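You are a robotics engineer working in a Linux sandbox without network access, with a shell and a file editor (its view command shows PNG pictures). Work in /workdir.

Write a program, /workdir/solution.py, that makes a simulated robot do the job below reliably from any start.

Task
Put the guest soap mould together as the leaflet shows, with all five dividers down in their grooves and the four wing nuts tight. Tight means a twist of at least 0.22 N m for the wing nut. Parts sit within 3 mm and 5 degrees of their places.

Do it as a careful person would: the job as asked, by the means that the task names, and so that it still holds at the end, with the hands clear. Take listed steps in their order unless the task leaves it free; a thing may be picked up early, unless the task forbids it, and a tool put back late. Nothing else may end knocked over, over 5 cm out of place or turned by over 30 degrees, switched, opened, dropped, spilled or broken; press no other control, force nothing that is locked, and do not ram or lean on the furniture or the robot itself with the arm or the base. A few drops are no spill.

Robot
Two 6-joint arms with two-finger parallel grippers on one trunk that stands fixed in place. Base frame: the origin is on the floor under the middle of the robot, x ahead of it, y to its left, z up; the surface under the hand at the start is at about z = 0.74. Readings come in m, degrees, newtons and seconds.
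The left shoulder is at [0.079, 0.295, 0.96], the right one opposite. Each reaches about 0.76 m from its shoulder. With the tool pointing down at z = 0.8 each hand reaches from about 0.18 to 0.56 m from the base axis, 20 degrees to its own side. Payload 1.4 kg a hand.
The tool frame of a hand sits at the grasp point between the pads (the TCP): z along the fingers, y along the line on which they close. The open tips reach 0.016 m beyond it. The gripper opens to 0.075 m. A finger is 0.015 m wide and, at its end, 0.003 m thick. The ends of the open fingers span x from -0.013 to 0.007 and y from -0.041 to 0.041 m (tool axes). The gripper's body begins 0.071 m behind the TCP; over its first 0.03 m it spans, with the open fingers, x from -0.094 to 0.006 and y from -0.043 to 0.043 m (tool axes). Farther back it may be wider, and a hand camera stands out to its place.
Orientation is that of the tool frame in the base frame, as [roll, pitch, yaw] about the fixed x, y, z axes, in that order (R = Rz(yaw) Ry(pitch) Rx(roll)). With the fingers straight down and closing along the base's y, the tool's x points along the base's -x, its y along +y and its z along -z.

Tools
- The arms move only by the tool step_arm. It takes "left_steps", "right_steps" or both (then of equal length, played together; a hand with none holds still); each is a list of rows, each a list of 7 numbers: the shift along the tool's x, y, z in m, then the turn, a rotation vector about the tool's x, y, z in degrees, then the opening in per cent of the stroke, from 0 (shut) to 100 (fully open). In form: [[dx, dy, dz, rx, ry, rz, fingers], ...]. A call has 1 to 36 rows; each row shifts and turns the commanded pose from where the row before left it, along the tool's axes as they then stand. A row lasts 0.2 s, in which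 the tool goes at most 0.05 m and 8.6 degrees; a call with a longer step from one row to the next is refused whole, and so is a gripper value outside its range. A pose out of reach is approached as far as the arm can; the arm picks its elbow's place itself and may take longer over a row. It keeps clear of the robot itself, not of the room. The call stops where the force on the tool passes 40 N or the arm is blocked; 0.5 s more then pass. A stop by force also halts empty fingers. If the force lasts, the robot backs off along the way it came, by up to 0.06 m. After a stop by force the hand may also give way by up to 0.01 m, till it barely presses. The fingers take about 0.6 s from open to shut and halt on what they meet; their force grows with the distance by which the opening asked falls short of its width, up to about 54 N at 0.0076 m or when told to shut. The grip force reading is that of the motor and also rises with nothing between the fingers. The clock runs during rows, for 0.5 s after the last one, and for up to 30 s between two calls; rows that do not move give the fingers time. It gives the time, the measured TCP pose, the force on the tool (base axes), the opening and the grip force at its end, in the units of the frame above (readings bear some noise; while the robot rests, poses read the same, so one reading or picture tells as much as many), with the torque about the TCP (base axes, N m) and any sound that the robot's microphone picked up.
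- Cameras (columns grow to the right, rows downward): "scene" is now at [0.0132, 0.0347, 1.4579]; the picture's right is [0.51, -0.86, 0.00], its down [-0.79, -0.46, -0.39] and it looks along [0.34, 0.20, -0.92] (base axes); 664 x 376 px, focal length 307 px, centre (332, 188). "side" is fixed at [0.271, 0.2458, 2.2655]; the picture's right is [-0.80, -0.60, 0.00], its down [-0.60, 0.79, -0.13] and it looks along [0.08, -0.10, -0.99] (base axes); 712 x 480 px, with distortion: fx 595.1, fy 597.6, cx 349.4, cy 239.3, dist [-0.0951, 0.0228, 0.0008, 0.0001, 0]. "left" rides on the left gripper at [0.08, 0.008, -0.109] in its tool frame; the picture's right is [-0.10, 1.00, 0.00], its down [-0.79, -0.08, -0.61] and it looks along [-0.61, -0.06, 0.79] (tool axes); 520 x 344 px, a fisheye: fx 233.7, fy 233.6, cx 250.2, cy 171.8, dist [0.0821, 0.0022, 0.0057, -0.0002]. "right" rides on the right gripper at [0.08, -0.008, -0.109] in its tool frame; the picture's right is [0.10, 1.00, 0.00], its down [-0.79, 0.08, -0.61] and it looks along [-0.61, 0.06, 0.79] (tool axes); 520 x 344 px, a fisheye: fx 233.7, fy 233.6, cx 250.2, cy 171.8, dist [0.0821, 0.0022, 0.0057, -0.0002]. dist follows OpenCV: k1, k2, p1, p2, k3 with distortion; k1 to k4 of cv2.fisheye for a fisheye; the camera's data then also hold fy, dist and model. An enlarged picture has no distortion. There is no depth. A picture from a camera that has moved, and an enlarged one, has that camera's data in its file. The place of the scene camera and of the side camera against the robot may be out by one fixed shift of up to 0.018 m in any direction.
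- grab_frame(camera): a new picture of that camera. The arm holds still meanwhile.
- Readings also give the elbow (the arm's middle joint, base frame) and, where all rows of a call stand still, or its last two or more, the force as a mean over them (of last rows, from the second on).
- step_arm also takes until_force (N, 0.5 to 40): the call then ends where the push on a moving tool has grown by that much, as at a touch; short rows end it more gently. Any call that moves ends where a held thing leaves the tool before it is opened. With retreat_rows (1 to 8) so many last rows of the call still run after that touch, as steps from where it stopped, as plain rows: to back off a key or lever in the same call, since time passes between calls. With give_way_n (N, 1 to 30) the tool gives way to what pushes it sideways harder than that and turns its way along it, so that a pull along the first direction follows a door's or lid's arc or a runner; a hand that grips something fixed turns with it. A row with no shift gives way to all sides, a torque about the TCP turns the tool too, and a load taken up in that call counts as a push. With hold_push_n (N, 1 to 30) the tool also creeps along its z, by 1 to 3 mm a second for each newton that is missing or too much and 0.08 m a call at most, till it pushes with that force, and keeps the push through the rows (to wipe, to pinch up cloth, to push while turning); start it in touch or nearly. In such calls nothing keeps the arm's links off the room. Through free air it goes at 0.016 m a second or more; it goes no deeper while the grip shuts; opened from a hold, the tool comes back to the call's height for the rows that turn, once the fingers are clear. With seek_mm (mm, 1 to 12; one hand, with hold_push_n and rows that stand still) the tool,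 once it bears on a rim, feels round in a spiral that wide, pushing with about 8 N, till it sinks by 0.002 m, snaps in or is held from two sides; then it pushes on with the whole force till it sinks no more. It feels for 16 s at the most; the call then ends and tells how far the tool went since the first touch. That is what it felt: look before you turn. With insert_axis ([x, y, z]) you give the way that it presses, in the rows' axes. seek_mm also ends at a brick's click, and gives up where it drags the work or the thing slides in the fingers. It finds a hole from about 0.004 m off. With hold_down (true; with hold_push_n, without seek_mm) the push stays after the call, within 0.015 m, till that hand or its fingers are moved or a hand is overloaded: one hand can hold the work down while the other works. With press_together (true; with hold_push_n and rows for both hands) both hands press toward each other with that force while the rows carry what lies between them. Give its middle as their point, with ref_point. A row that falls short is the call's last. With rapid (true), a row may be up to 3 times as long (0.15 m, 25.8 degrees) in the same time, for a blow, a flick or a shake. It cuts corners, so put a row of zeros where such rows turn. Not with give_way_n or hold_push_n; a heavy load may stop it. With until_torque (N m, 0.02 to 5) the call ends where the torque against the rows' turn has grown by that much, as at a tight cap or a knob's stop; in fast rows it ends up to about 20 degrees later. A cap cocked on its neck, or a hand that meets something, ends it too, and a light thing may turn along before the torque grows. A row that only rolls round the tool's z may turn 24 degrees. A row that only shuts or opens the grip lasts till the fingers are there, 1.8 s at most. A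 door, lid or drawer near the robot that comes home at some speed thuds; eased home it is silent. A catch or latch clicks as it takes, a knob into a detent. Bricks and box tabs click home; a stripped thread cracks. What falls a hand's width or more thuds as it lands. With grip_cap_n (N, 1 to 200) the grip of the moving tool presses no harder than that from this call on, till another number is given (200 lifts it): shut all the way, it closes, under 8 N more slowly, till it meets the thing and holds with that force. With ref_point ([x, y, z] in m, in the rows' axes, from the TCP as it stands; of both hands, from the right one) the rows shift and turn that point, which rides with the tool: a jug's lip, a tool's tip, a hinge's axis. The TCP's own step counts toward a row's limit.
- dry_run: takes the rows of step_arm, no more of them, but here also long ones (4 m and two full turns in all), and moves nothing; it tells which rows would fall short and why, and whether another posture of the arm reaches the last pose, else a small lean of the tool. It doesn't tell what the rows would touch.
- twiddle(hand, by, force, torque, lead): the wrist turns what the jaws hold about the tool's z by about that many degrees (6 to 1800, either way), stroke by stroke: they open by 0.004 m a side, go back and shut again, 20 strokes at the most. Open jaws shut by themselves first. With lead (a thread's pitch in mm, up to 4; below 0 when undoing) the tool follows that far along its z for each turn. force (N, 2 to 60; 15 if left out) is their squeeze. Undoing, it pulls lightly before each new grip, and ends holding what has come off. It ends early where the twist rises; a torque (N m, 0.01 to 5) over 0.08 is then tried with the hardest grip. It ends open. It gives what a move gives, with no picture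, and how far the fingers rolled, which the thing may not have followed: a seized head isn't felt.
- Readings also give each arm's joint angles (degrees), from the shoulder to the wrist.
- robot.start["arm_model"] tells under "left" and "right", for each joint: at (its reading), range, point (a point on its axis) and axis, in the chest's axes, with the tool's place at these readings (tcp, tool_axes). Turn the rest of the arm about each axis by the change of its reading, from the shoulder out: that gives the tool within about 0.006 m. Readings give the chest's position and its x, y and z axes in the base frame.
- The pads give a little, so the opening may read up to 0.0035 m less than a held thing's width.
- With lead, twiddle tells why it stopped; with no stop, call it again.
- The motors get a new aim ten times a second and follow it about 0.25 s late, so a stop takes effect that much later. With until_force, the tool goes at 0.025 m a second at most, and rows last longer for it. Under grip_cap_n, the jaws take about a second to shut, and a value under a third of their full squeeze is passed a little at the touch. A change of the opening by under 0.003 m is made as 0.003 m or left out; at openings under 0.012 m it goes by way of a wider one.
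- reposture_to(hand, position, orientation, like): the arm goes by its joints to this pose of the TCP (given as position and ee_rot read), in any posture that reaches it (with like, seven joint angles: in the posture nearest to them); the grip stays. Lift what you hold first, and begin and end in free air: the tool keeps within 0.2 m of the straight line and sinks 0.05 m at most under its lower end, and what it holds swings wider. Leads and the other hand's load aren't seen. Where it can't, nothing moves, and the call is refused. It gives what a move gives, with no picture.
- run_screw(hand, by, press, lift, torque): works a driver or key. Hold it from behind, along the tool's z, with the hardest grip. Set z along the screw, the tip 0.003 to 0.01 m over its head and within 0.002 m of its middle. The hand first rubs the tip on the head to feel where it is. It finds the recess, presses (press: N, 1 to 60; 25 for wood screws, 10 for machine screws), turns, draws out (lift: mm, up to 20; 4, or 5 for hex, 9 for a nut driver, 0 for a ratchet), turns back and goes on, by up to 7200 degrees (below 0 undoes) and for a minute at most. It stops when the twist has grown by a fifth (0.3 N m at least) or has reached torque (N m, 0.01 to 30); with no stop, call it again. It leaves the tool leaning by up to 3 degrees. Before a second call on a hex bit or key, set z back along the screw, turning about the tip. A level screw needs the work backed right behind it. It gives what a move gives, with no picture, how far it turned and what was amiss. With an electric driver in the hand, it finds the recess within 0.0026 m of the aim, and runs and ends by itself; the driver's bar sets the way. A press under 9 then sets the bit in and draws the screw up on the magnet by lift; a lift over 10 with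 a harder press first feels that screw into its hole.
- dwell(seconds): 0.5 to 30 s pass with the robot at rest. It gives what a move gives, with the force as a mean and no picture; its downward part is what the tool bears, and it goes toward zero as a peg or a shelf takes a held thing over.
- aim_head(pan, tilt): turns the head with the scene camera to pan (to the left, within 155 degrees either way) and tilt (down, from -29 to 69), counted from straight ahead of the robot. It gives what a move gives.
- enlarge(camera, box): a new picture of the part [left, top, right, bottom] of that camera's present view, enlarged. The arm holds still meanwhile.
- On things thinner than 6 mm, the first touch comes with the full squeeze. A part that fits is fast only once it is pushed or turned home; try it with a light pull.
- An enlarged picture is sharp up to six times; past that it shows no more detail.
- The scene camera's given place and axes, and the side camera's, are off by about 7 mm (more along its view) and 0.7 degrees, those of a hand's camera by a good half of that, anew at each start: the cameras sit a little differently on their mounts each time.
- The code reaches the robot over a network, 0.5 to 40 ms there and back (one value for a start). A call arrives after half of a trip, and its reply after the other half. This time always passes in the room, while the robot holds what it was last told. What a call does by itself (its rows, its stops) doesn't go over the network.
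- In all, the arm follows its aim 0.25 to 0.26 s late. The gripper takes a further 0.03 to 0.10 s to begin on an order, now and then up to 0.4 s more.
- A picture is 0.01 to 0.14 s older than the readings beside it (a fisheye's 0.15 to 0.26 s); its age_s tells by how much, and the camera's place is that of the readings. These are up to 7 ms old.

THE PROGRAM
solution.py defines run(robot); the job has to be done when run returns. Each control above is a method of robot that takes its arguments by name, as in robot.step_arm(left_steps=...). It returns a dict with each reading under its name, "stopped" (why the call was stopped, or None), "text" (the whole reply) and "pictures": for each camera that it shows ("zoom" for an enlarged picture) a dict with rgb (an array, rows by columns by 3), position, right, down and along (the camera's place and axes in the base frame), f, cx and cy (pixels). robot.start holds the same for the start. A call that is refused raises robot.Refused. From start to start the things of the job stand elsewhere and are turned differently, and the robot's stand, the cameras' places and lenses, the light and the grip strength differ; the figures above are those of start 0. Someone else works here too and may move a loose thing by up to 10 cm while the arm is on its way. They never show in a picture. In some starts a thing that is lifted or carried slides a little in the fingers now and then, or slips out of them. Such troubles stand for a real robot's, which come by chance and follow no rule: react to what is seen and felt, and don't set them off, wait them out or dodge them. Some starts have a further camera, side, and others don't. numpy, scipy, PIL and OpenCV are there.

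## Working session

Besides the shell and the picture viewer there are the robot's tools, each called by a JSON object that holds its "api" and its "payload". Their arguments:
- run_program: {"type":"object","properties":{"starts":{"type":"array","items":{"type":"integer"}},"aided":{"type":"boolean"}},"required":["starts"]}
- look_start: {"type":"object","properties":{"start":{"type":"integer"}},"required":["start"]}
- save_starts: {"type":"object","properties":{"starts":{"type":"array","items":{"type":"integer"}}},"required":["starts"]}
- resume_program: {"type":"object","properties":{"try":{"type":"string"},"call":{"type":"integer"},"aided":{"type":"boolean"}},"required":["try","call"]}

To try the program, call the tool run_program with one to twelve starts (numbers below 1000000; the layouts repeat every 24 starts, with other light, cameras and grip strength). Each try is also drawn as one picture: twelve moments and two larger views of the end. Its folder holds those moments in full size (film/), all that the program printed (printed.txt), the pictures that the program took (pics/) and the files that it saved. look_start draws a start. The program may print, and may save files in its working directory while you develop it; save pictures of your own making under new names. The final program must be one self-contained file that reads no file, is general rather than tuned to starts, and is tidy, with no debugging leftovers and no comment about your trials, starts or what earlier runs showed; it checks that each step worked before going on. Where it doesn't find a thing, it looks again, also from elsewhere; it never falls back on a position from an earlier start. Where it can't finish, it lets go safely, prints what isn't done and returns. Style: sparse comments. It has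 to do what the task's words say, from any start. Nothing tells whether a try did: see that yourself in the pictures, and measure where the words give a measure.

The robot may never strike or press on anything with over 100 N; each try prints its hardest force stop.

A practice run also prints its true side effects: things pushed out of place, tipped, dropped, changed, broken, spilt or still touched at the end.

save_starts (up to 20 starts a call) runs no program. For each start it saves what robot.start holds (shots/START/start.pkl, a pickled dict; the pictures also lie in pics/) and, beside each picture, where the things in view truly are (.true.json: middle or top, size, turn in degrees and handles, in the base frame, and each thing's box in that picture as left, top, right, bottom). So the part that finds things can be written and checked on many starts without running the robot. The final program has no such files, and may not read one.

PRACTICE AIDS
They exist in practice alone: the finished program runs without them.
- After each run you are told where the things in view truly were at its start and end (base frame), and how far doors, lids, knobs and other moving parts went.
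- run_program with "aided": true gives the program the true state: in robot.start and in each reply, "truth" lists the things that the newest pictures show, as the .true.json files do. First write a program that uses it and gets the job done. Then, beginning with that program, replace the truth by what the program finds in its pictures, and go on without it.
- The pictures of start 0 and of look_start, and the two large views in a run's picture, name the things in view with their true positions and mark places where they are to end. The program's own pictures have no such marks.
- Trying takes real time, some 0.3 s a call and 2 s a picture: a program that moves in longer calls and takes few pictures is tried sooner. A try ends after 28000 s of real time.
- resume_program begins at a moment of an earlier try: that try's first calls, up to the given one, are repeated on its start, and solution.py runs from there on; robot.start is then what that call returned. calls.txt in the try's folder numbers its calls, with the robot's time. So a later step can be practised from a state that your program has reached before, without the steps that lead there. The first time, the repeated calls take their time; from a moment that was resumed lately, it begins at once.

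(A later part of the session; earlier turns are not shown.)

{"api": "run_program", "payload": {"starts": [5]}}

```text
start 5: the program ran to its end; ended at 1 s after 15 calls; force stops 0; side effects: none; picture: runs/003_start5/film.png
truly, at the start (base frame, m): mould base middle [0.524, 0.009, 0.783], turned -3.0 degrees; long mould wall middle [0.478, 0.196, 0.761], turned 173.0 degrees; short mould wall middle [0.3, 0.37, 0.761], turned 49.0 degrees; clamp bar middle [0.294, 0.058, 0.747], turned -99.0 degrees; long mould wall middle [0.497, 0.262, 0.761], turned 180.0 degrees; short mould wall middle [0.644, 0.305, 0.761], turned 173.0 degrees; clamp bar middle [0.357, 0.03, 0.747], turned -89.0 degrees; long divider middle [0.456, -0.127, 0.771], turned -16.0 degrees; long divider middle [0.447, -0.161, 0.771], turned -16.0 degrees; short divider middle [0.437, -0.194, 0.771], turned -16.0 degrees; short divider middle [0.427, -0.228, 0.771], turned -16.0 degrees; short divider middle [0.417, -0.261, 0.771], turned -16.0 degrees; wing nut middle [0.316, -0.172, 0.749], turned -27.0 degrees; wing nut middle [0.33, -0.1, 0.749], turned 37.0 degrees; wing nut middle [0.29, 0.259, 0.749], turned 0.0 degrees; wing nut middle [0.271, -0.24, 0.749], turned -2.0 degrees
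truly, at the end (base frame, m): mould base middle [0.524, 0.009, 0.783], turned -3.0 degrees; long mould wall middle [0.478, 0.196, 0.761], turned 173.0 degrees; short mould wall middle [0.3, 0.37, 0.761], turned 49.0 degrees; clamp bar middle [0.294, 0.058, 0.747], turned -99.0 degrees; long mould wall middle [0.497, 0.262, 0.761], turned 180.0 degrees; short mould wall middle [0.644, 0.305, 0.761], turned 173.0 degrees; clamp bar middle [0.357, 0.03, 0.747], turned -89.0 degrees; long divider middle [0.456, -0.127, 0.771], turned -16.0 degrees; long divider middle [0.447, -0.161, 0.771], turned -16.0 degrees; short divider middle [0.437, -0.194, 0.771], turned -16.0 degrees; short divider middle [0.427, -0.228, 0.771], turned -16.0 degrees; short divider middle [0.417, -0.261, 0.771], turned -16.0 degrees; wing nut middle [0.316, -0.172, 0.749], turned -27.0 degrees; wing nut middle [0.33, -0.1, 0.749], turned 37.0 degrees; wing nut middle [0.29, 0.259, 0.749], turned 0.0 degrees; wing nut middle [0.271, -0.24, 0.749], turned -2.0 degrees
1253.3, 'age_s': 0.022, 'rgb': (376, 664, 3)}
{'position': array([0.0336, 0.0052, 1.467 ]), 'right': array([ 0.0649, -0.9979,  0.    ]), 'down': array([-0.8637, -0.0561, -0.5009]), 'along': array([ 0.4999,  0.0325, -0.8655]), 'f': 3010.7, 'cx': -106.7, 'cy': 1253.3, 'age_s': 0.038, 'rgb': (376, 664, 3)}
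{'position': array([0.0336, 0.0052, 1.467 ]), 'right': array([ 0.0649, -0.9979,  0.    ]), 'down': array([-0.8637, -0.0561, -0.5009]), 'along': array([ 0.4999,  0.0325, -0.8655]), 'f': 3010.7, 'cx': 908.5, 'cy': 952.5, 'age_s': 0.035, 'rgb': (376, 664, 3)}
{'position': array([0.0336, 0.0052, 1.467 ]), 'right': array([ 0.0649, -0.9979,  0.    ]), 'down': array([-0.8637, -0.0561, -0.5009]), 'along': array([ 0.4999,  0.0325, -0.8655]), 'f': 3010.7, 'cx': 394.7, 'cy': 952.5, 'age_s': 0.052, 'rgb': (376, 664, 3)}
{'position': array([0.0336, 0.0052, 1.467 ]), 'right': array([ 0.0649, -0.9979,  0.    ]), 'down': array([-0.8637, -0.0561, -0.5009]), 'along': array([ 0.4999,  0.0325, -0.8655]), 'f': 3010.7, 'cx': -106.7, 'cy': 952.5, 'age_s': 0.048, 'rgb': (376, 664, 3)}
{'position': array([0.0336, 0.0052, 1.467 ]), 'right': array([ 0.0649, -0.9979,  0.    ]), 'down': array([-0.8637, -0.0561, -0.5009]), 'along': array([ 0.4999,  0.0325, -0.8655]), 'f': 1062.6, 'cx': 318.7, 'cy': 256.6, 'age_s': 0.021, 'rgb': (376, 664, 3)}
{'position': array([0.0336, 0.0052, 1.467 ]), 'right': array([ 0.0649, -0.9979,  0.    ]), 'down': array([-0.8637, -0.0561, -0.5009]), 'along': array([ 0.4999,  0.0325, -0.8655]), 'f': 903.2, 'cx': 546.3, 'cy': 255.7, 'age_s': 0.028, 'rgb': (376, 664, 3)}
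{'position': array([0.0336, 0.0052, 1.467 ]), 'right': array([ 0.0649, -0.9979,  0.    ]), 'down': array([-0.8637, -0.0561, -0.5009]), 'along': array([ 0.4999,  0.0325, -0.8655]), 'f': 1290.3, 'cx': -33.3, 'cy': 150.4, 'age_s': 0.044, 'rgb': (376, 664, 3)}
{'position': array([0.0336, 0.0052, 1.467 ]), 'right': array([ 0.0649, -0.9979,  0.    ]), 'down': array([-0.8637, -0.0561, -0.5009]), 'along': array([ 0.4999,  0.0325, -0.8655]), 'f': 1450.0, 'cx': 313.9, 'cy': -86.7, 'age_s': 0.041, 'rgb': (376, 664, 3)}
{'position': array([0.0336, 0.0052, 1.467 ]), 'right': array([ 0.0649, -0.9979,  0.    ]), 'down': array([-0.8637, -0.0561, -0.5009]), 'along': array([ 0.4999,  0.0325, -0.8655]), 'f': 1806.4, 'cx': 1230.6, 'cy': -90.2, 'age_s': 0.024, 'rgb': (376, 664, 3)}
7.52 times; it has an f, cx and cy of its own
dict_keys(['stopped', 'text', '7.52 times; it has an f, cx and cy of its own', 'pictures'])
```

```bash
cd /workdir; ls runs/003_start5 runs/003_start5/*/ | head -70; python3 -c "
import cv2,glob,numpy as np
fs=sorted(glob.glob('runs/003_start5/pics/*zoom*.png'))
ims=[cv2.imread(f) for f in fs]
print(len(ims))
L=[im[:,60:604] for im in ims[1:10]]
cv2.imwrite('pics/leaf.png',np.vstack([np.hstack(L[i:i+3]) for i in (0,3,6)]))
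L=ims[10:]+[ims[0]]
cv2.imwrite('pics/parts.png',np.vstack([np.hstack(L[i:i+2]) for i in (0,2,4)]))
"
```

```text
runs/003_start5:
calls.txt
film
film.png
pics
printed.txt
solution.py

runs/003_start5/film/:
00_0s.png
01_0s.png
02_0s.png
03_0s.png
04_0s.png
05_0s.png
06_1s.png
07_1s.png
08_1s.png
09_1s.png
10_1s.png
11_1s.png

runs/003_start5/pics/:
000_left.json
000_left.png
000_right.json
000_right.png
000_scene.json
000_scene.png
000_side.json
000_side.png
001_zoom.json
001_zoom.png
002_zoom.json
002_zoom.png
003_zoom.json
003_zoom.png
004_zoom.json
004_zoom.png
005_zoom.json
005_zoom.png
006_zoom.json
006_zoom.png
007_zoom.json
007_zoom.png
008_zoom.json
008_zoom.png
009_zoom.json
009_zoom.png
010_zoom.json
010_zoom.png
011_zoom.json
011_zoom.png
012_zoom.json
012_zoom.png
013_zoom.json
013_zoom.png
014_zoom.json
014_zoom.png
015_zoom.json
015_zoom.png
15
```

View /workdir/pics/leaf.png

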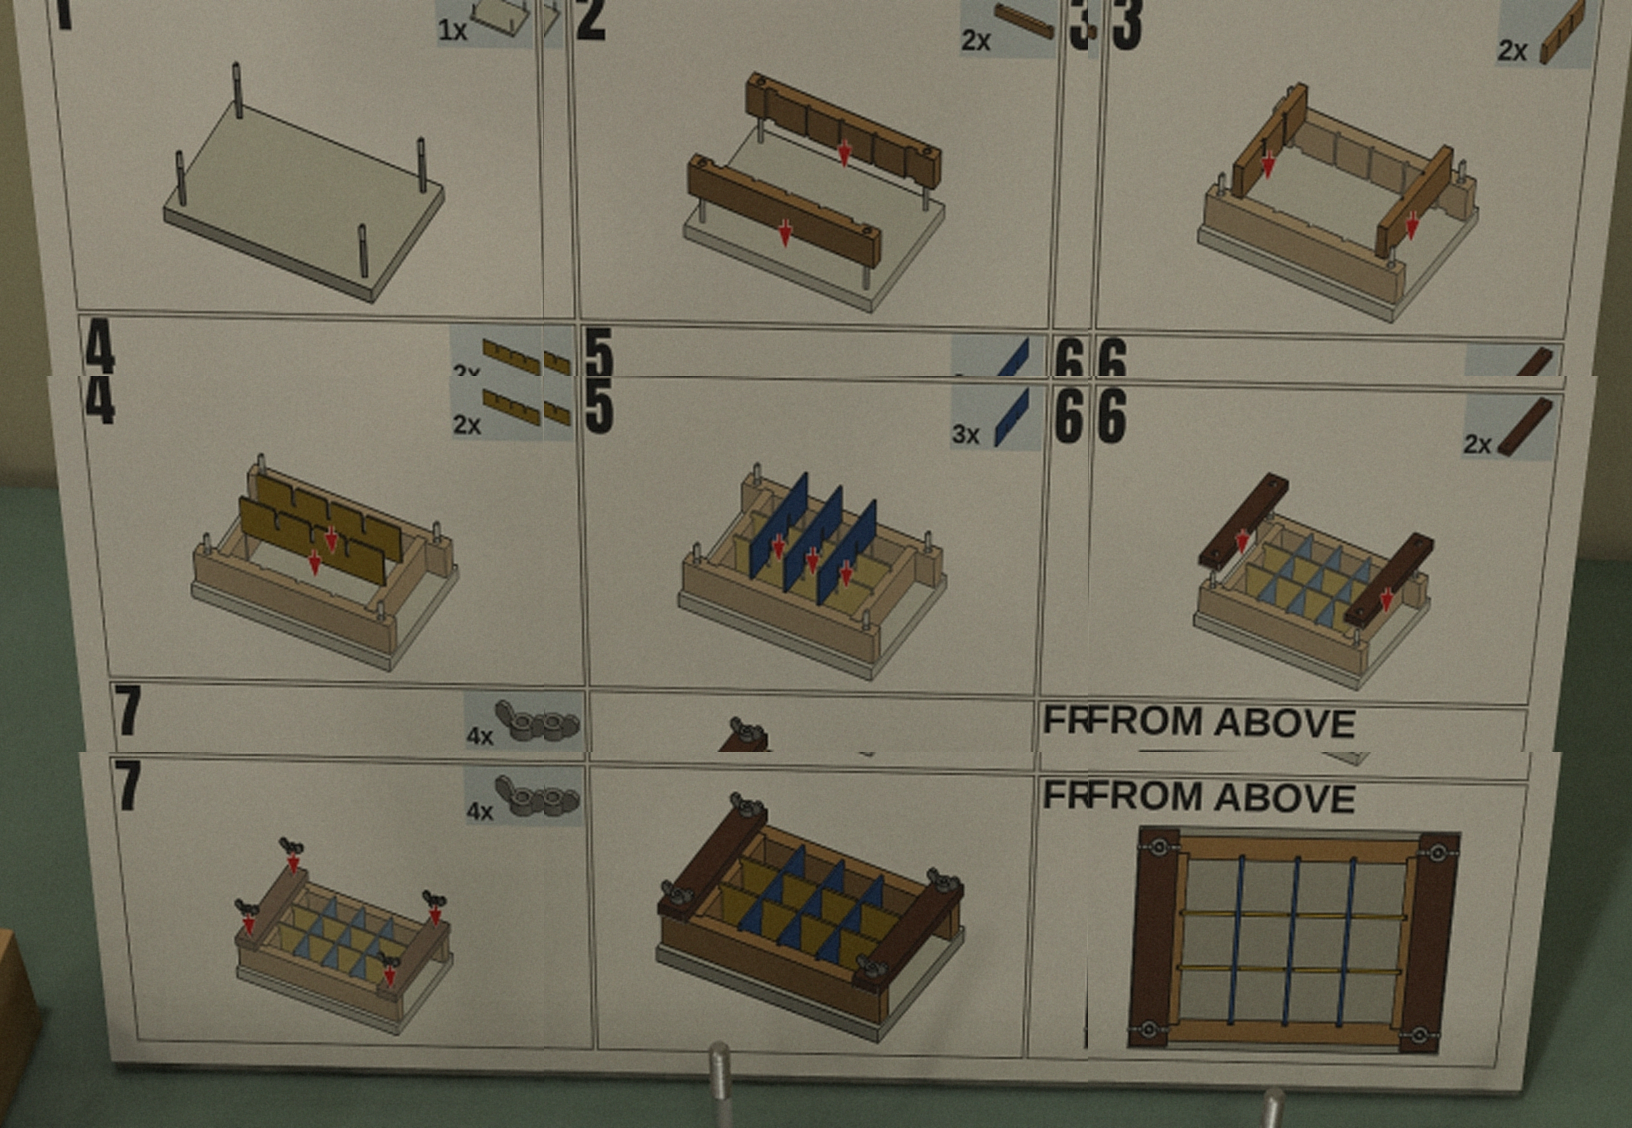

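View /workdir/pics/parts.png

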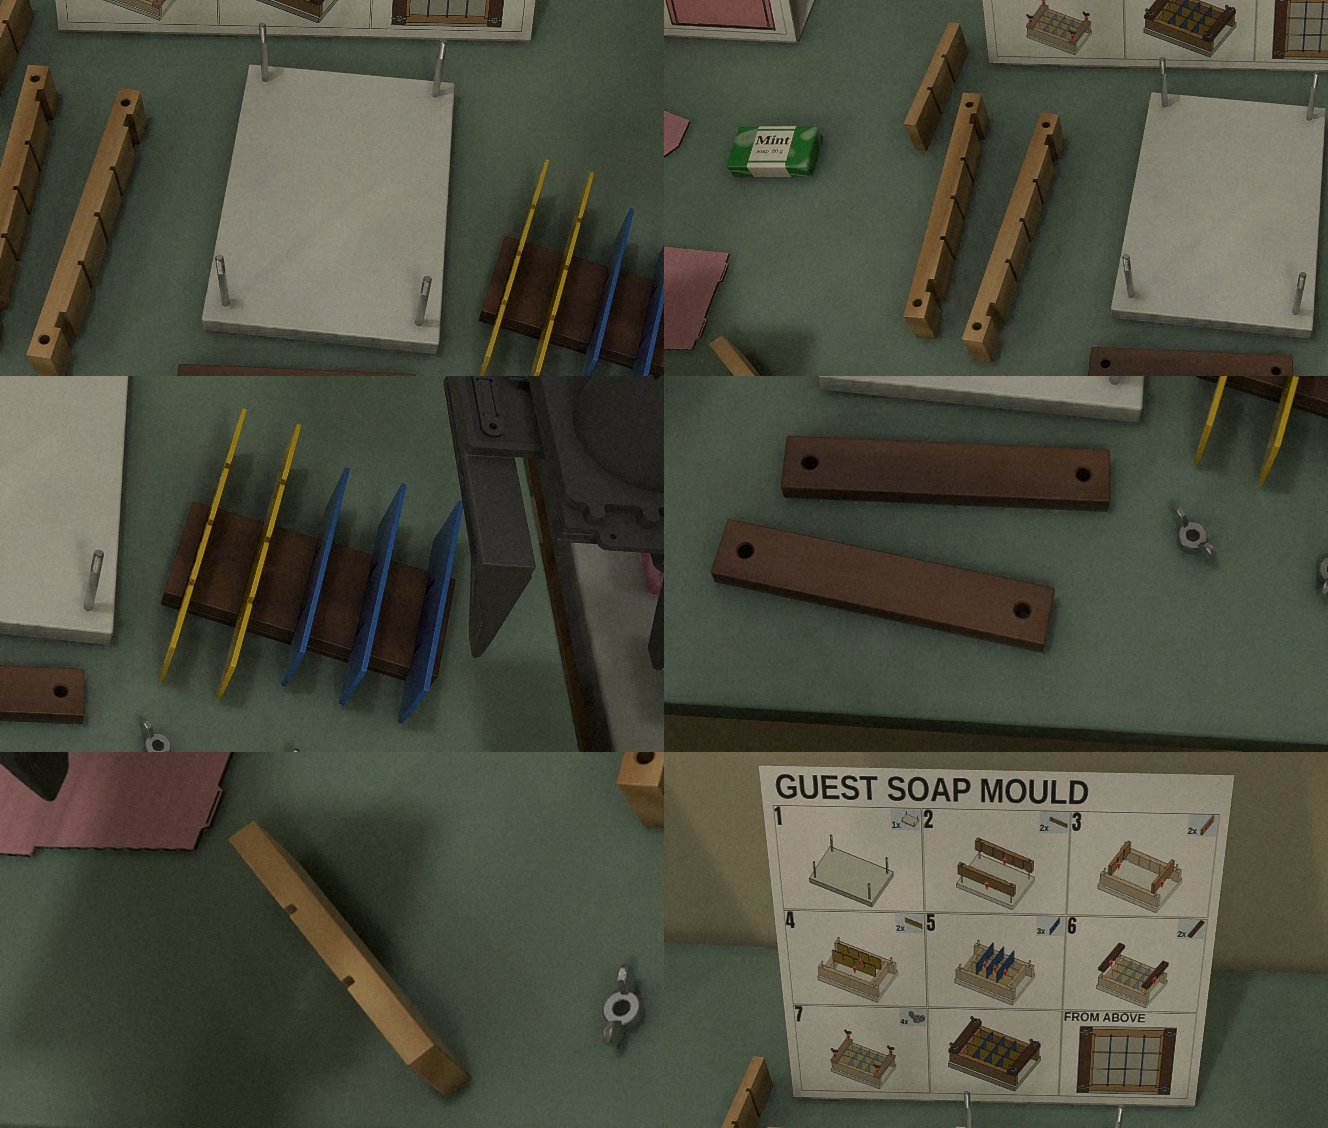

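```bash
cd /workdir; cat > solution.py <<'E'
import time, os, sys, pickle
import numpy as np
def run(robot):
    print(os.getcwd(), os.listdir('.')[:10], os.path.exists('/workdir/shots'), os.cpu_count(), [m for m in dir(robot) if not m.startswith('_')])
    log=[]
    def st(rows, **k):
        t=time.time()
        r = robot.step_arm(left_steps=rows, **k)
        print(rows[0], len(rows), '%.2fs'%(time.time()-t), r['clock'], r['left_position'], r['left_ee_rot'], r['left_joint angles'], r['left_force'], list(r['pictures']))
        return r
    r=st([[0,0,0,0,0,0,100]])
    print(r['text']); print(r.keys())
    st([[0,0,0,0,0,0,100]])
    st([[-0.02,0,0,0,0,0,100]]*3)
    st([[0,0,0,0,0,0,100]])
    for i in range(8): st([[0.001,0,0,0,0,0,100]])
    for i in range(8): st([[0,0.001,0,0,0,0,100]])
    for i in range(8): st([[0,0,0.001,0,0,0,100]])
    r=robot.dry_run(left_steps=[[-0.4,0,0,0,0,0,100]])
    print(r['text'])
    t=time.time(); r=robot.grab_frame(camera='left'); print(time.time()-t, r['text'], r.keys())
    t=time.time(); r=robot.enlarge(camera='left', box=[200,100,300,200]); print(time.time()-t, r['text'], {k:(v if k!='rgb' else v.shape) for k,v in r['pictures']['zoom'].items()})
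    t=time.time(); r=robot.dwell(seconds=0.5); print(time.time()-t, r['text'])
E
```

```text
(no output)
```

{"api": "run_program", "payload": {"starts": [5]}}

```text
start 5: the program ran to its end; ended at 22 s after 32 calls; force stops 0; side effects: none; picture: runs/004_start5/film.png
truly, at the start (base frame, m): mould base middle [0.524, 0.009, 0.783], turned -3.0 degrees; long mould wall middle [0.478, 0.196, 0.761], turned 173.0 degrees; short mould wall middle [0.3, 0.37, 0.761], turned 49.0 degrees; clamp bar middle [0.294, 0.058, 0.747], turned -99.0 degrees; long mould wall middle [0.497, 0.262, 0.761], turned 180.0 degrees; short mould wall middle [0.644, 0.305, 0.761], turned 173.0 degrees; clamp bar middle [0.357, 0.03, 0.747], turned -89.0 degrees; long divider middle [0.456, -0.127, 0.771], turned -16.0 degrees; long divider middle [0.447, -0.161, 0.771], turned -16.0 degrees; short divider middle [0.437, -0.194, 0.771], turned -16.0 degrees; short divider middle [0.427, -0.228, 0.771], turned -16.0 degrees; short divider middle [0.417, -0.261, 0.771], turned -16.0 degrees; wing nut middle [0.316, -0.172, 0.749], turned -27.0 degrees; wing nut middle [0.33, -0.1, 0.749], turned 37.0 degrees; wing nut middle [0.29, 0.259, 0.749], turned 0.0 degrees; wing nut middle [0.271, -0.24, 0.749], turned -2.0 degrees
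truly, at the end (base frame, m): mould base middle [0.524, 0.009, 0.783], turned -3.0 degrees; long mould wall middle [0.478, 0.196, 0.761], turned 173.0 degrees; short mould wall middle [0.3, 0.37, 0.761], turned 49.0 degrees; clamp bar middle [0.294, 0.058, 0.747], turned -99.0 degrees; long mould wall middle [0.497, 0.262, 0.761], turned 180.0 degrees; short mould wall middle [0.644, 0.305, 0.761], turned 173.0 degrees; clamp bar middle [0.357, 0.03, 0.747], turned -89.0 degrees; long divider middle [0.456, -0.127, 0.771], turned -16.0 degrees; long divider middle [0.447, -0.161, 0.771], turned -16.0 degrees; short divider middle [0.437, -0.194, 0.771], turned -16.0 degrees; short divider middle [0.427, -0.228, 0.771], turned -16.0 degrees; short divider middle [0.417, -0.261, 0.771], turned -16.0 degrees; wing nut middle [0.316, -0.172, 0.749], turned -27.0 degrees; wing nut middle [0.33, -0.1, 0.749], turned 37.0 degrees; wing nut middle [0.29, 0.259, 0.749], turned 0.0 degrees; wing nut middle [0.271, -0.24, 0.749], turned -2.0 degrees
179.5] [-21.5, 17.3, 0.0, 90.0, 73.2, 90.7, -21.1] [-0.2, 0.3, -0.7] []
[0, 0, 0.001, 0, 0, 0, 100] 1 0.48s 16.6 [0.3391, 0.4294, 0.9566] [179.6, -0.7, -179.5] [-21.6, 17.3, 0.0, 90.0, 73.2, 90.7, -21.1] [0.4, -0.7, 0.0] []
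[0, 0, 0.001, 0, 0, 0, 100] 1 0.31s 17.4 [0.3392, 0.4294, 0.9565] [179.6, -0.7, -179.5] [-21.6, 17.3, 0.0, 90.0, 73.1, 90.7, -21.1] [0.5, 0.7, -0.1] []
[0, 0, 0.001, 0, 0, 0, 100] 1 0.31s 18.1 [0.3393, 0.4295, 0.9564] [179.5, -0.7, -179.5] [-21.6, 17.3, 0.0, 90.0, 73.1, 90.7, -21.1] [0.8, 0.0, 0.3] []
[0, 0, 0.001, 0, 0, 0, 100] 1 0.31s 18.9 [0.3397, 0.4299, 0.9561] [179.5, -0.6, -179.5] [-21.6, 17.4, 0.0, 90.1, 72.9, 90.7, -21.1] [0.9, 0.2, 0.9] []
[0, 0, 0.001, 0, 0, 0, 100] 1 0.33s 19.6 [0.3392, 0.4299, 0.9545] [179.5, -0.6, -179.5] [-21.6, 17.3, 0.0, 90.4, 72.7, 90.7, -21.2] [0.6, 0.5, 0.8] []
[0, 0, 0.001, 0, 0, 0, 100] 1 0.31s 20.3 [0.3387, 0.4295, 0.9532] [179.6, -0.8, -179.5] [-21.6, 17.3, 0.0, 90.8, 72.5, 90.7, -21.1] [1.7, 0.8, 0.6] []
[0, 0, 0.001, 0, 0, 0, 100] 1 0.32s 21.1 [0.3387, 0.43, 0.9522] [179.6, -0.7, -179.6] [-21.7, 17.4, 0.0, 91.0, 72.2, 90.7, -21.2] [-0.2, -1.4, -0.4] []
left hand would fall short: row 1 (row 1: joint 4 at its end (1 is at the shoulder); short by 0.28 m and 0.0 degrees; no clear posture reaches the last pose from here)
0.7601609230041504 taken dict_keys(['stopped', 'text', 'taken', 'pictures'])
0.6440539360046387 5.02 times; it has an f, cx and cy of its own {'position': array([0.2606, 0.4363, 1.0633]), 'right': array([0.0909, 0.9958, 0.0065]), 'down': array([ 0.7955, -0.0765,  0.6011]), 'along': array([ 0.5991, -0.0495, -0.7992]), 'f': 1173.3, 'cx': 261.0, 'cy': 374.8, 'age_s': 0.25, 'rgb': (520, 520, 3)}
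0.4106462001800537 clock: 22.2
left_position: [0.3386, 0.4299, 0.9523]
left_ee_rot: [179.6, -0.7, -179.6]
left_force: [0.6, 1.1, 0.4]
left_mean force: [0.65, 0.01, 0.36]
left_torque: [-0.03, 0.02, 0.03]
left_gripper_width: 0.0749
left_grip_force: 0.0
left_joint angles: [-21.6, 17.3, 0.0, 91.0, 72.2, 90.7, -21.2]
left_elbow: [0.152, 0.336, 1.212]
right_position: [0.3074, -0.2475, 0.9627]
right_ee_rot: [179.3, 0.5, -179.9]
right_force: [0.0, -0.5, -0.9]
right_mean force: [0.17, 0.14, -0.1]
right_torque: [-0.03, 0.02, -0.02]
right_gripper_width: 0.0749
right_grip_force: 0.0
right_joint angles: [9.9, 4.8, 0.0, 103.4, 71.2, 89.4, 9.8]
right_elbow: [0.1011, -0.2932, 1.2231]
chest position: [0.0001, 0.0, 0.96]
chest axes: [[1.0, 0.0, 0.0], [0.0, 1.0, 0.0], [0.0, 0.0, 1.0]]
head pan, tilt: [3.7, 59.9]
```

```bash
cd /workdir; d=$(ls -d runs/* | tail -1); cat $d/printed.txt | cut -c1-260; ls $d/pics | wc -l; head -5 $d/calls.txt
```

```text
/workdir/runs/004_start5 ['.link', 'solution.py', 'printed.txt', 'pics'] True 2 ['Refused', 'start']
[0, 0, 0, 0, 0, 0, 100] 1 0.38s 0.8 [0.2868, 0.4228, 0.9596] [179.5, -0.5, -179.7] [-24.0, 5.9, 0.0, 103.0, 71.3, 90.7, -23.8] [0.2, -0.8, -0.3] []
clock: 0.8
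left_position: [0.2868, 0.4228, 0.9596]
left_ee_rot: [179.5, -0.5, -179.7]
left_force: [0.2, -0.8, -0.3]
left_mean force: [0.0, -0.11, 0.09]
left_torque: [0.0, 0.05, 0.0]
left_gripper_width: 0.0749
left_grip_force: 0.1
left_joint angles: [-24.0, 5.9, 0.0, 103.0, 71.3, 90.7, -23.8]
left_elbow: [0.1031, 0.319, 1.2229]
right_position: [0.3075, -0.2475, 0.9627]
right_ee_rot: [179.3, 0.5, -179.9]
right_force: [-0.1, -0.5, 0.2]
right_mean force: [-0.09, -0.17, 0.07]
right_torque: [0.02, 0.01, 0.03]
right_gripper_width: 0.0749
right_grip_force: 0.1
right_joint angles: [9.9, 4.8, 0.0, 103.4, 71.2, 89.4, 9.8]
right_elbow: [0.1022, -0.2931, 1.2231]
left joints allow a turn about the tool's z of: [90.0, -150.0]
chest position: [0.0001, 0.0, 0.96]
chest axes: [[1.0, 0.0, 0.0], [0.0, 1.0, 0.0], [0.0, 0.0, 1.0]]
head pan, tilt: [3.7, 59.9]
dict_keys(['stopped', 'text', 'clock', 'left_position', 'left_ee_rot', 'left_force', 'left_mean force', 'left_torque', 'left_gripper_width', 'left_grip_force', 'left_joint angles', 'left_elbow', 'right_position', 'right_ee_rot', 'right_force', 'right_mean forc
[0, 0, 0, 0, 0, 0, 100] 1 0.31s 1.5 [0.2868, 0.4228, 0.9596] [179.5, -0.5, -179.7] [-24.0, 5.9, 0.0, 103.0, 71.3, 90.7, -23.8] [0.2, 0.0, -0.1] []
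[-0.02, 0, 0, 0, 0, 0, 100] 3 0.48s 2.7 [0.3452, 0.4254, 0.9587] [179.3, 0.1, -179.9] [-20.6, 17.5, 0.0, 89.3, 73.0, 90.6, -20.5] [-2.6, -0.3, -1.5] []
[0, 0, 0, 0, 0, 0, 100] 1 0.38s 3.4 [0.3452, 0.4254, 0.9588] [179.3, 0.1, -179.9] [-20.6, 17.5, 0.0, 89.3, 73.0, 90.6, -20.5] [-2.3, -0.4, -0.1] []
[0.001, 0, 0, 0, 0, 0, 100] 1 0.34s 4.2 [0.3443, 0.4254, 0.9589] [179.4, -0.1, -179.9] [-20.6, 17.4, 0.0, 89.2, 73.2, 90.6, -20.5] [-1.2, 0.0, -1.0] []
[0.001, 0, 0, 0, 0, 0, 100] 1 0.35s 4.9 [0.3444, 0.4254, 0.959] [179.4, -0.1, -179.9] [-20.6, 17.4, 0.0, 89.2, 73.2, 90.6, -20.5] [-0.7, 0.2, -0.2] []
[0.001, 0, 0, 0, 0, 0, 100] 1 0.32s 5.6 [0.3444, 0.4255, 0.959] [179.4, -0.1, -179.9] [-20.6, 17.4, 0.0, 89.2, 73.2, 90.6, -20.5] [-0.5, 0.6, -0.5] []
[0.001, 0, 0, 0, 0, 0, 100] 1 0.48s 6.3 [0.3443, 0.4256, 0.959] [179.4, -0.1, -179.9] [-20.6, 17.4, 0.0, 89.2, 73.2, 90.6, -20.5] [-0.3, 0.4, 1.4] []
[0.001, 0, 0, 0, 0, 0, 100] 1 0.32s 7.1 [0.3442, 0.4253, 0.9589] [179.4, -0.1, -179.9] [-20.6, 17.4, 0.0, 89.3, 73.2, 90.6, -20.5] [0.5, 0.7, 0.3] []
[0.001, 0, 0, 0, 0, 0, 100] 1 0.38s 7.8 [0.3428, 0.4246, 0.9575] [179.5, -0.4, -179.9] [-20.6, 17.4, 0.0, 89.7, 73.2, 90.6, -20.5] [1.8, 0.4, 0.8] []
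[0.001, 0, 0, 0, 0, 0, 100] 1 0.42s 8.6 [0.3427, 0.4245, 0.9574] [179.5, -0.5, -179.9] [-20.6, 17.4, 0.0, 89.7, 73.2, 90.6, -20.5] [1.7, 0.8, 0.5] []
[0.001, 0, 0, 0, 0, 0, 100] 1 0.32s 9.3 [0.3406, 0.425, 0.9564] [179.6, -0.7, -179.8] [-20.8, 17.3, 0.0, 90.1, 73.2, 90.6, -20.5] [3.1, 0.7, 0.2] []
[0, 0.001, 0, 0, 0, 0, 100] 1 0.33s 10.0 [0.3407, 0.425, 0.9563] [179.6, -0.7, -179.8] [-20.8, 17.3, 0.0, 90.0, 73.2, 90.6, -20.5] [1.2, -0.5, 0.0] []
[0, 0.001, 0, 0, 0, 0, 100] 1 0.32s 10.8 [0.3405, 0.4255, 0.9562] [179.6, -0.8, -179.7] [-20.9, 17.3, 0.0, 90.0, 73.2, 90.6, -20.6] [1.6, 0.1, 0.5] []
[0, 0.001, 0, 0, 0, 0, 100] 1 0.55s 11.5 [0.3402, 0.4255, 0.9563] [179.6, -0.8, -179.7] [-20.9, 17.3, 0.0, 90.0, 73.2, 90.6, -20.6] [0.4, 1.0, 0.6] []
[0, 0.001, 0, 0, 0, 0, 100] 1 0.32s 12.2 [0.3401, 0.4259, 0.9563] [179.6, -0.8, -179.6] [-21.0, 17.3, 0.0, 90.0, 73.2, 90.7, -20.6] [0.2, -1.1, -0.1] []
[0, 0.001, 0, 0, 0, 0, 100] 1 0.32s 13.0 [0.3399, 0.4266, 0.9564] [179.6, -0.8, -179.6] [-21.1, 17.3, 0.0, 90.0, 73.2, 90.7, -20.7] [-0.3, 0.0, -0.4] []
[0, 0.001, 0, 0, 0, 0, 100] 1 0.31s 13.7 [0.3394, 0.4279, 0.9565] [179.6, -0.8, -179.6] [-21.3, 17.3, 0.0, 90.0, 73.2, 90.7, -20.9] [0.5, 0.5, 0.1] []
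[0, 0.001, 0, 0, 0, 0, 100] 1 0.33s 14.4 [0.3394, 0.4279, 0.9565] [179.6, -0.8, -179.6] [-21.3, 17.3, 0.0, 90.0, 73.3, 90.7, -20.9] [-0.5, 0.2, -0.4] []
[0, 0.001, 0, 0, 0, 0, 100] 1 0.32s 15.2 [0.3388, 0.4292, 0.9567] [179.6, -0.8, -179.6] [-21.5, 17.3, 0.0, 90.0, 73.2, 90.7, -21.1] [0.1, 0.3, -0.4] []
[0, 0, 0.001, 0, 0, 0, 100] 1 0.33s 15.9 [0.339, 0.4293, 0.9566] [179.6, -0.8, -179.5] [-21.5, 17.3, 0.0, 90.0, 73.2, 90.7, -21.1] [-0.2, 0.3, -0.7] []
[0, 0, 0.001, 0, 0, 0, 100] 1 0.48s 16.6 [0.3391, 0.4294, 0.9566] [179.6, -0.7, -179.5] [-21.6, 17.3, 0.0, 90.0, 73.2, 90.7, -21.1] [0.4, -0.7, 0.0] []
[0, 0, 0.001, 0, 0, 0, 100] 1 0.31s 17.4 [0.3392, 0.4294, 0.9565] [179.6, -0.7, -179.5] [-21.6, 17.3, 0.0, 90.0, 73.1, 90.7, -21.1] [0.5, 0.7, -0.1] []
[0, 0, 0.001, 0, 0, 0, 100] 1 0.31s 18.1 [0.3393, 0.4295, 0.9564] [179.5, -0.7, -179.5] [-21.6, 17.3, 0.0, 90.0, 73.1, 90.7, -21.1] [0.8, 0.0, 0.3] []
[0, 0, 0.001, 0, 0, 0, 100] 1 0.31s 18.9 [0.3397, 0.4299, 0.9561] [179.5, -0.6, -179.5] [-21.6, 17.4, 0.0, 90.1, 72.9, 90.7, -21.1] [0.9, 0.2, 0.9] []
[0, 0, 0.001, 0, 0, 0, 100] 1 0.33s 19.6 [0.3392, 0.4299, 0.9545] [179.5, -0.6, -179.5] [-21.6, 17.3, 0.0, 90.4, 72.7, 90.7, -21.2] [0.6, 0.5, 0.8] []
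[0, 0, 0.001, 0, 0, 0, 100] 1 0.31s 20.3 [0.3387, 0.4295, 0.9532] [179.6, -0.8, -179.5] [-21.6, 17.3, 0.0, 90.8, 72.5, 90.7, -21.1] [1.7, 0.8, 0.6] []
[0, 0, 0.001, 0, 0, 0, 100] 1 0.32s 21.1 [0.3387, 0.43, 0.9522] [179.6, -0.7, -179.6] [-21.7, 17.4, 0.0, 91.0, 72.2, 90.7, -21.2] [-0.2, -1.4, -0.4] []
left hand would fall short: row 1 (row 1: joint 4 at its end (1 is at the shoulder); short by 0.28 m and 0.0 degrees; no clear posture reaches the last pose from here)
0.7601609230041504 taken dict_keys(['stopped', 'text', 'taken', 'pictures'])
0.6440539360046387 5.02 times; it has an f, cx and cy of its own {'position': array([0.2606, 0.4363, 1.0633]), 'right': array([0.0909, 0.9958, 0.0065]), 'down': array([ 0.7955, -0.0765,  0.6011]), 'along': array([ 0.5991, -0.0495, -0.7992]), 'f': 1173.3, 'cx':
0.4106462001800537 clock: 22.2
left_position: [0.3386, 0.4299, 0.9523]
left_ee_rot: [179.6, -0.7, -179.6]
left_force: [0.6, 1.1, 0.4]
left_mean force: [0.65, 0.01, 0.36]
left_torque: [-0.03, 0.02, 0.03]
left_gripper_width: 0.0749
left_grip_force: 0.0
left_joint angles: [-21.6, 17.3, 0.0, 91.0, 72.2, 90.7, -21.2]
left_elbow: [0.152, 0.336, 1.212]
right_position: [0.3074, -0.2475, 0.9627]
right_ee_rot: [179.3, 0.5, -179.9]
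right_force: [0.0, -0.5, -0.9]
right_mean force: [0.17, 0.14, -0.1]
right_torque: [-0.03, 0.02, -0.02]
right_gripper_width: 0.0749
right_grip_force: 0.0
right_joint angles: [9.9, 4.8, 0.0, 103.4, 71.2, 89.4, 9.8]
right_elbow: [0.1011, -0.2932, 1.2231]
chest position: [0.0001, 0.0, 0.96]
chest axes: [[1.0, 0.0, 0.0], [0.0, 1.0, 0.0], [0.0, 0.0, 1.0]]
head pan, tilt: [3.7, 59.9]
12
1 0.8 s step_arm
2 1.5 s step_arm
3 2.7 s step_arm
4 3.4 s step_arm
5 4.2 s step_arm
```

```bash
mkdir -p /workdir/dev; cd /workdir; cat > dev/kin.py <<'E'
import numpy as np
from scipy.spatial.transform import Rotation as Rot
import cv2
def rotv(v): return cv2.Rodrigues(np.asarray(v,float))[0]
def logr(R): return Rot.from_matrix(R).as_rotvec()
def pose(R=None,p=None):
    T=np.eye(4)
    if R is not None: T[:3,:3]=R
    if p is not None: T[:3,3]=p
    return T
def inv(T): return pose(T[:3,:3].T,-T[:3,:3].T@T[:3,3])
def ortho(R):
    u,_,v=np.linalg.svd(R); return u@v
def read_pose(r,h): return pose(Rot.from_euler('xyz',r[h+'_ee_rot'],degrees=True).as_matrix(),r[h+'_position'])
J=[0,1,3,4,5,6]
class Kin:
    def __init__(s,start,h):
        m=start['arm_model'][h]
        s.q0=np.radians(np.array(m['at'])[J]); s.lim=np.radians(np.array(m['range'])[J])
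        c=np.array(start['chest position'])
        s.pt=np.array(m['point'])[J]+c; a=np.array(m['axis'])[J]; s.ax=a/np.linalg.norm(a,axis=1)[:,None]
        s.T0=pose(ortho(np.array(m['tool_axes']).T),np.array(m['tcp'])+c)
    def fk(s,q,jac=False):
        T=np.eye(4); A=[];P=[]
        for i in range(6):
            A.append(T[:3,:3]@s.ax[i]);P.append(T[:3,:3]@s.pt[i]+T[:3,3])
            R=rotv(s.ax[i]*(q[i]-s.q0[i])); T=T@pose(R,s.pt[i]-R@s.pt[i])
        T=T@s.T0
        if not jac: return T
        A=np.array(A);P=np.array(P)
        return T,np.vstack([np.cross(A,T[:3,3]-P).T,A.T]),P
    def ik(s,T,q,n=40):
        q=np.array(q,float)
        for _ in range(n):
            F,Jm,_=s.fk(q,True)
            e=np.r_[T[:3,3]-F[:3,3],logr(T[:3,:3]@F[:3,:3].T)]
            if np.abs(e).max()<1e-6: break
            d=np.linalg.solve(Jm.T@Jm+1e-5*np.eye(6),Jm.T@e)
            q+=d*min(1,0.4/np.abs(d).max())
        return q
def qread(r,h): return np.radians(np.array(r[h+'_joint angles'])[J])
def row(A,B,g):
    D=inv(A)@B
    return [*map(float,D[:3,3]),*map(float,np.degrees(logr(D[:3,:3]))),float(g)]
E
cat > solution.py <<'E'
import sys,pickle
sys.path.insert(0,'/workdir/dev')
from kin import *
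def run(robot):
    h='left'; K=Kin(robot.start,h); log=[]
    st={'cmd':read_pose(robot.start,h)}
    def go(Ts,tag,hold=0):
        rows=[];c=st['cmd']
        for T in Ts:
            rows.append(row(c,T,100)); c=T
        rows+=[[0,0,0,0,0,0,100]]*hold
        st['cmd']=c
        r=robot.step_arm(left_steps=rows); r.pop('pictures')
        log.append((tag,c,r)); return r
    def goq(q0,q1,n,tag,hold=0): return go([K.fk(q0+(q1-q0)*(i+1)/n) for i in range(n)],tag,hold)
    rng=np.random.default_rng(0)
    q=K.ik(st['cmd'],qread(robot.start,h))
    for P in ([0.40,0.12,0.93],[0.52,0.3,0.90]):
        T=pose(np.diag([-1.,1,-1]),P); qc=K.ik(T,q); goq(q,qc,12,'big'); q=qc
        for k in range(16):
            q1=qc+np.radians(rng.choice([-1,1],6)*rng.uniform(0.5,2.5,6))
            goq(q,q1,rng.choice([1,2,6]),'rand'); q=q1
        goq(q,qc,3,'back'); q=qc
        for sgn in (1,-1):
            for k in range(20):
                q1=q+sgn*np.radians([0.1,-0.1,0.1,0.2,0.2,0.2]); goq(q,q1,1,'creep'); q=q1
        for k in range(8):
            q1=qc+np.radians(rng.uniform(-1,1,6)); s=rng.choice([-1,1],6)*np.radians([1,1.5,1.5,1.5,1.5,1.5])
            n=14
            go([K.fk(q1+s*(-1)**i*(1-i/n)) for i in range(n+1)],'dither'); q=q1
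    pickle.dump((robot.start['arm_model'],robot.start['chest position'],log),open('log.pkl','wb'))
E

```

```text
(no output)
```

{"api": "run_program", "payload": {"starts": [5]}}

```text
start 5: the program crashed; ended at 58 s after 60 calls; force stops 0; side effects: none; picture: runs/005_start5/film.png
truly, at the start (base frame, m): mould base middle [0.524, 0.009, 0.783], turned -3.0 degrees; long mould wall middle [0.478, 0.196, 0.761], turned 173.0 degrees; short mould wall middle [0.3, 0.37, 0.761], turned 49.0 degrees; clamp bar middle [0.294, 0.058, 0.747], turned -99.0 degrees; long mould wall middle [0.497, 0.262, 0.761], turned 180.0 degrees; short mould wall middle [0.644, 0.305, 0.761], turned 173.0 degrees; clamp bar middle [0.357, 0.03, 0.747], turned -89.0 degrees; long divider middle [0.456, -0.127, 0.771], turned -16.0 degrees; long divider middle [0.447, -0.161, 0.771], turned -16.0 degrees; short divider middle [0.437, -0.194, 0.771], turned -16.0 degrees; short divider middle [0.427, -0.228, 0.771], turned -16.0 degrees; short divider middle [0.417, -0.261, 0.771], turned -16.0 degrees; wing nut middle [0.316, -0.172, 0.749], turned -27.0 degrees; wing nut middle [0.33, -0.1, 0.749], turned 37.0 degrees; wing nut middle [0.29, 0.259, 0.749], turned 0.0 degrees; wing nut middle [0.271, -0.24, 0.749], turned -2.0 degrees
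truly, at the end (base frame, m): mould base middle [0.524, 0.009, 0.783], turned -3.0 degrees; long mould wall middle [0.478, 0.196, 0.761], turned 173.0 degrees; short mould wall middle [0.3, 0.37, 0.761], turned 49.0 degrees; clamp bar middle [0.294, 0.058, 0.747], turned -99.0 degrees; long mould wall middle [0.497, 0.262, 0.761], turned 180.0 degrees; short mould wall middle [0.644, 0.305, 0.761], turned 173.0 degrees; clamp bar middle [0.357, 0.03, 0.747], turned -89.0 degrees; long divider middle [0.456, -0.127, 0.771], turned -16.0 degrees; long divider middle [0.447, -0.161, 0.771], turned -16.0 degrees; short divider middle [0.437, -0.194, 0.771], turned -16.0 degrees; short divider middle [0.427, -0.228, 0.771], turned -16.0 degrees; short divider middle [0.417, -0.261, 0.771], turned -16.0 degrees; wing nut middle [0.316, -0.172, 0.749], turned -27.0 degrees; wing nut middle [0.33, -0.1, 0.749], turned 37.0 degrees; wing nut middle [0.29, 0.259, 0.749], turned 0.0 degrees; wing nut middle [0.271, -0.24, 0.749], turned -2.0 degrees
Traceback (most recent call last):
  File "solution.py", line 30, in run
    go([K.fk(q1+s*(-1)**i*(1-i/n)) for i in range(n+1)],'dither'); q=q1
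    ~~^^^^^^^^^^^^^^^^^^^^^^^^^^^^^^^^^^^^^^^^^^^^^^^^^^^^^^^^^^^
  File "solution.py", line 13, in go
    r=robot.step_arm(left_steps=rows); r.pop('pictures')
Refused: row 2 steps farther than a row can; nothing moved
```

```bash
cd /workdir; d=$(ls -d runs/* | tail -1); cat > dev/an1.py <<'E'
import sys,pickle
sys.path.insert(0,'/workdir/dev')
from kin import *
np.set_printoptions(precision=2,suppress=True,linewidth=200,sign=' ',floatmode='fixed')
m,c,log=pickle.load(open(sys.argv[1]+'/log.pkl','rb'))
K=Kin({'arm_model':m,'chest position':c},'left')
pq=None
for tag,C,r in log[:65]:
    q=qread(r,'left'); T=read_pose(r,'left'); F=K.fk(q)
    qm=K.ik(T,q); qc=K.ik(C,q)
    if pq is None: pq=qc
    print(tag[:2],'fk%.1f'%(1e3*np.linalg.norm(F[:3,3]-T[:3,3])),np.degrees(qc-pq),np.degrees(qc-qm))
    pq=qc
E
python3 dev/an1.py $d
```

```text
Traceback (most recent call last):
  File "/workdir/dev/an1.py", line 5, in <module>
    m,c,log=pickle.load(open(sys.argv[1]+'/log.pkl','rb'))
                        ~~~~^^^^^^^^^^^^^^^^^^^^^^^^^^^^^
FileNotFoundError: [Errno 2] No such file or directory: 'runs/005_start5/log.pkl'
```

```bash
cd /workdir; sed -i 's/np.radians(\[1,1.5,1.5,1.5,1.5,1.5\])/np.radians([0.8,1,1,1.0,1.0,1.0])/' solution.py
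```

```text
(no output)
```

{"api": "run_program", "payload": {"starts": [5]}}

```text
start 5: the program crashed; ended at 87 s after 69 calls; force stops 0; side effects: none; picture: runs/006_start5/film.png
truly, at the start (base frame, m): mould base middle [0.524, 0.009, 0.783], turned -3.0 degrees; long mould wall middle [0.478, 0.196, 0.761], turned 173.0 degrees; short mould wall middle [0.3, 0.37, 0.761], turned 49.0 degrees; clamp bar middle [0.294, 0.058, 0.747], turned -99.0 degrees; long mould wall middle [0.497, 0.262, 0.761], turned 180.0 degrees; short mould wall middle [0.644, 0.305, 0.761], turned 173.0 degrees; clamp bar middle [0.357, 0.03, 0.747], turned -89.0 degrees; long divider middle [0.456, -0.127, 0.771], turned -16.0 degrees; long divider middle [0.447, -0.161, 0.771], turned -16.0 degrees; short divider middle [0.437, -0.194, 0.771], turned -16.0 degrees; short divider middle [0.427, -0.228, 0.771], turned -16.0 degrees; short divider middle [0.417, -0.261, 0.771], turned -16.0 degrees; wing nut middle [0.316, -0.172, 0.749], turned -27.0 degrees; wing nut middle [0.33, -0.1, 0.749], turned 37.0 degrees; wing nut middle [0.29, 0.259, 0.749], turned 0.0 degrees; wing nut middle [0.271, -0.24, 0.749], turned -2.0 degrees
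truly, at the end (base frame, m): mould base middle [0.524, 0.009, 0.783], turned -3.0 degrees; long mould wall middle [0.478, 0.196, 0.761], turned 173.0 degrees; short mould wall middle [0.3, 0.37, 0.761], turned 49.0 degrees; clamp bar middle [0.294, 0.058, 0.747], turned -99.0 degrees; long mould wall middle [0.497, 0.262, 0.761], turned 180.0 degrees; short mould wall middle [0.644, 0.305, 0.761], turned 173.0 degrees; clamp bar middle [0.357, 0.03, 0.747], turned -89.0 degrees; long divider middle [0.456, -0.127, 0.771], turned -16.0 degrees; long divider middle [0.447, -0.161, 0.771], turned -16.0 degrees; short divider middle [0.437, -0.194, 0.771], turned -16.0 degrees; short divider middle [0.427, -0.228, 0.771], turned -16.0 degrees; short divider middle [0.417, -0.261, 0.771], turned -16.0 degrees; wing nut middle [0.316, -0.172, 0.749], turned -27.0 degrees; wing nut middle [0.33, -0.1, 0.749], turned 37.0 degrees; wing nut middle [0.29, 0.259, 0.749], turned 0.0 degrees; wing nut middle [0.271, -0.24, 0.749], turned -2.0 degrees
Traceback (most recent call last):
  File "solution.py", line 22, in run
    goq(q,q1,rng.choice([1,2,6]),'rand'); q=q1
    ~~~^^^^^^^^^^^^^^^^^^^^^^^^^^^^^^^^^
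  File "solution.py", line 15, in goq
    def goq(q0,q1,n,tag,hold=0): return go([K.fk(q0+(q1-q0)*(i+1)/n) for i in range(n)],tag,hold)
                                        ~~^^^^^^^^^^^^^^^^^^^^^^^^^^^^^^^^^^^^^^^^^^^^^^^^^^^^^^^
  File "solution.py", line 13, in go
    r=robot.step_arm(left_steps=rows); r.pop('pictures')
Refused: row 1 steps farther than a row can; nothing moved
```

```bash
cd /workdir; d=$(ls -d runs/* | tail -1); python3 dev/an1.py $d
```

```text
Traceback (most recent call last):
  File "/workdir/dev/an1.py", line 5, in <module>
    m,c,log=pickle.load(open(sys.argv[1]+'/log.pkl','rb'))
                        ~~~~^^^^^^^^^^^^^^^^^^^^^^^^^^^^^
FileNotFoundError: [Errno 2] No such file or directory: 'runs/006_start5/log.pkl'
```

```bash
cd /workdir; python3 - <<'E'
s=open('solution.py').read()
s=s.replace("rng.uniform(0.5,2.5,6)","rng.uniform(0.3,1.3,6)")
s=s.replace("log.append((tag,c,r)); return r","log.append((tag,c,r)); pickle.dump((robot.start['arm_model'],robot.start['chest position'],log),open('log.pkl','wb')); return r")
open('solution.py','w').write(s)
E
```

```text
(no output)
```

{"api": "run_program", "payload": {"starts": [5]}}

```text
start 5: the program ran to its end; ended at 163 s after 132 calls; force stops 0; side effects: none; picture: runs/007_start5/film.png
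truly, at the start (base frame, m): mould base middle [0.524, 0.009, 0.783], turned -3.0 degrees; long mould wall middle [0.478, 0.196, 0.761], turned 173.0 degrees; short mould wall middle [0.3, 0.37, 0.761], turned 49.0 degrees; clamp bar middle [0.294, 0.058, 0.747], turned -99.0 degrees; long mould wall middle [0.497, 0.262, 0.761], turned 180.0 degrees; short mould wall middle [0.644, 0.305, 0.761], turned 173.0 degrees; clamp bar middle [0.357, 0.03, 0.747], turned -89.0 degrees; long divider middle [0.456, -0.127, 0.771], turned -16.0 degrees; long divider middle [0.447, -0.161, 0.771], turned -16.0 degrees; short divider middle [0.437, -0.194, 0.771], turned -16.0 degrees; short divider middle [0.427, -0.228, 0.771], turned -16.0 degrees; short divider middle [0.417, -0.261, 0.771], turned -16.0 degrees; wing nut middle [0.316, -0.172, 0.749], turned -27.0 degrees; wing nut middle [0.33, -0.1, 0.749], turned 37.0 degrees; wing nut middle [0.29, 0.259, 0.749], turned 0.0 degrees; wing nut middle [0.271, -0.24, 0.749], turned -2.0 degrees
truly, at the end (base frame, m): mould base middle [0.524, 0.009, 0.783], turned -3.0 degrees; long mould wall middle [0.478, 0.196, 0.761], turned 173.0 degrees; short mould wall middle [0.3, 0.37, 0.761], turned 49.0 degrees; clamp bar middle [0.294, 0.058, 0.747], turned -99.0 degrees; long mould wall middle [0.497, 0.262, 0.761], turned 180.0 degrees; short mould wall middle [0.644, 0.305, 0.761], turned 173.0 degrees; clamp bar middle [0.357, 0.03, 0.747], turned -89.0 degrees; long divider middle [0.456, -0.127, 0.771], turned -16.0 degrees; long divider middle [0.447, -0.161, 0.771], turned -16.0 degrees; short divider middle [0.437, -0.194, 0.771], turned -16.0 degrees; short divider middle [0.427, -0.228, 0.771], turned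 -16.0 degrees; short divider middle [0.417, -0.261, 0.771], turned -16.0 degrees; wing nut middle [0.316, -0.172, 0.749], turned -27.0 degrees; wing nut middle [0.33, -0.1, 0.749], turned 37.0 degrees; wing nut middle [0.29, 0.259, 0.749], turned 0.0 degrees; wing nut middle [0.271, -0.24, 0.749], turned -2.0 degrees
```

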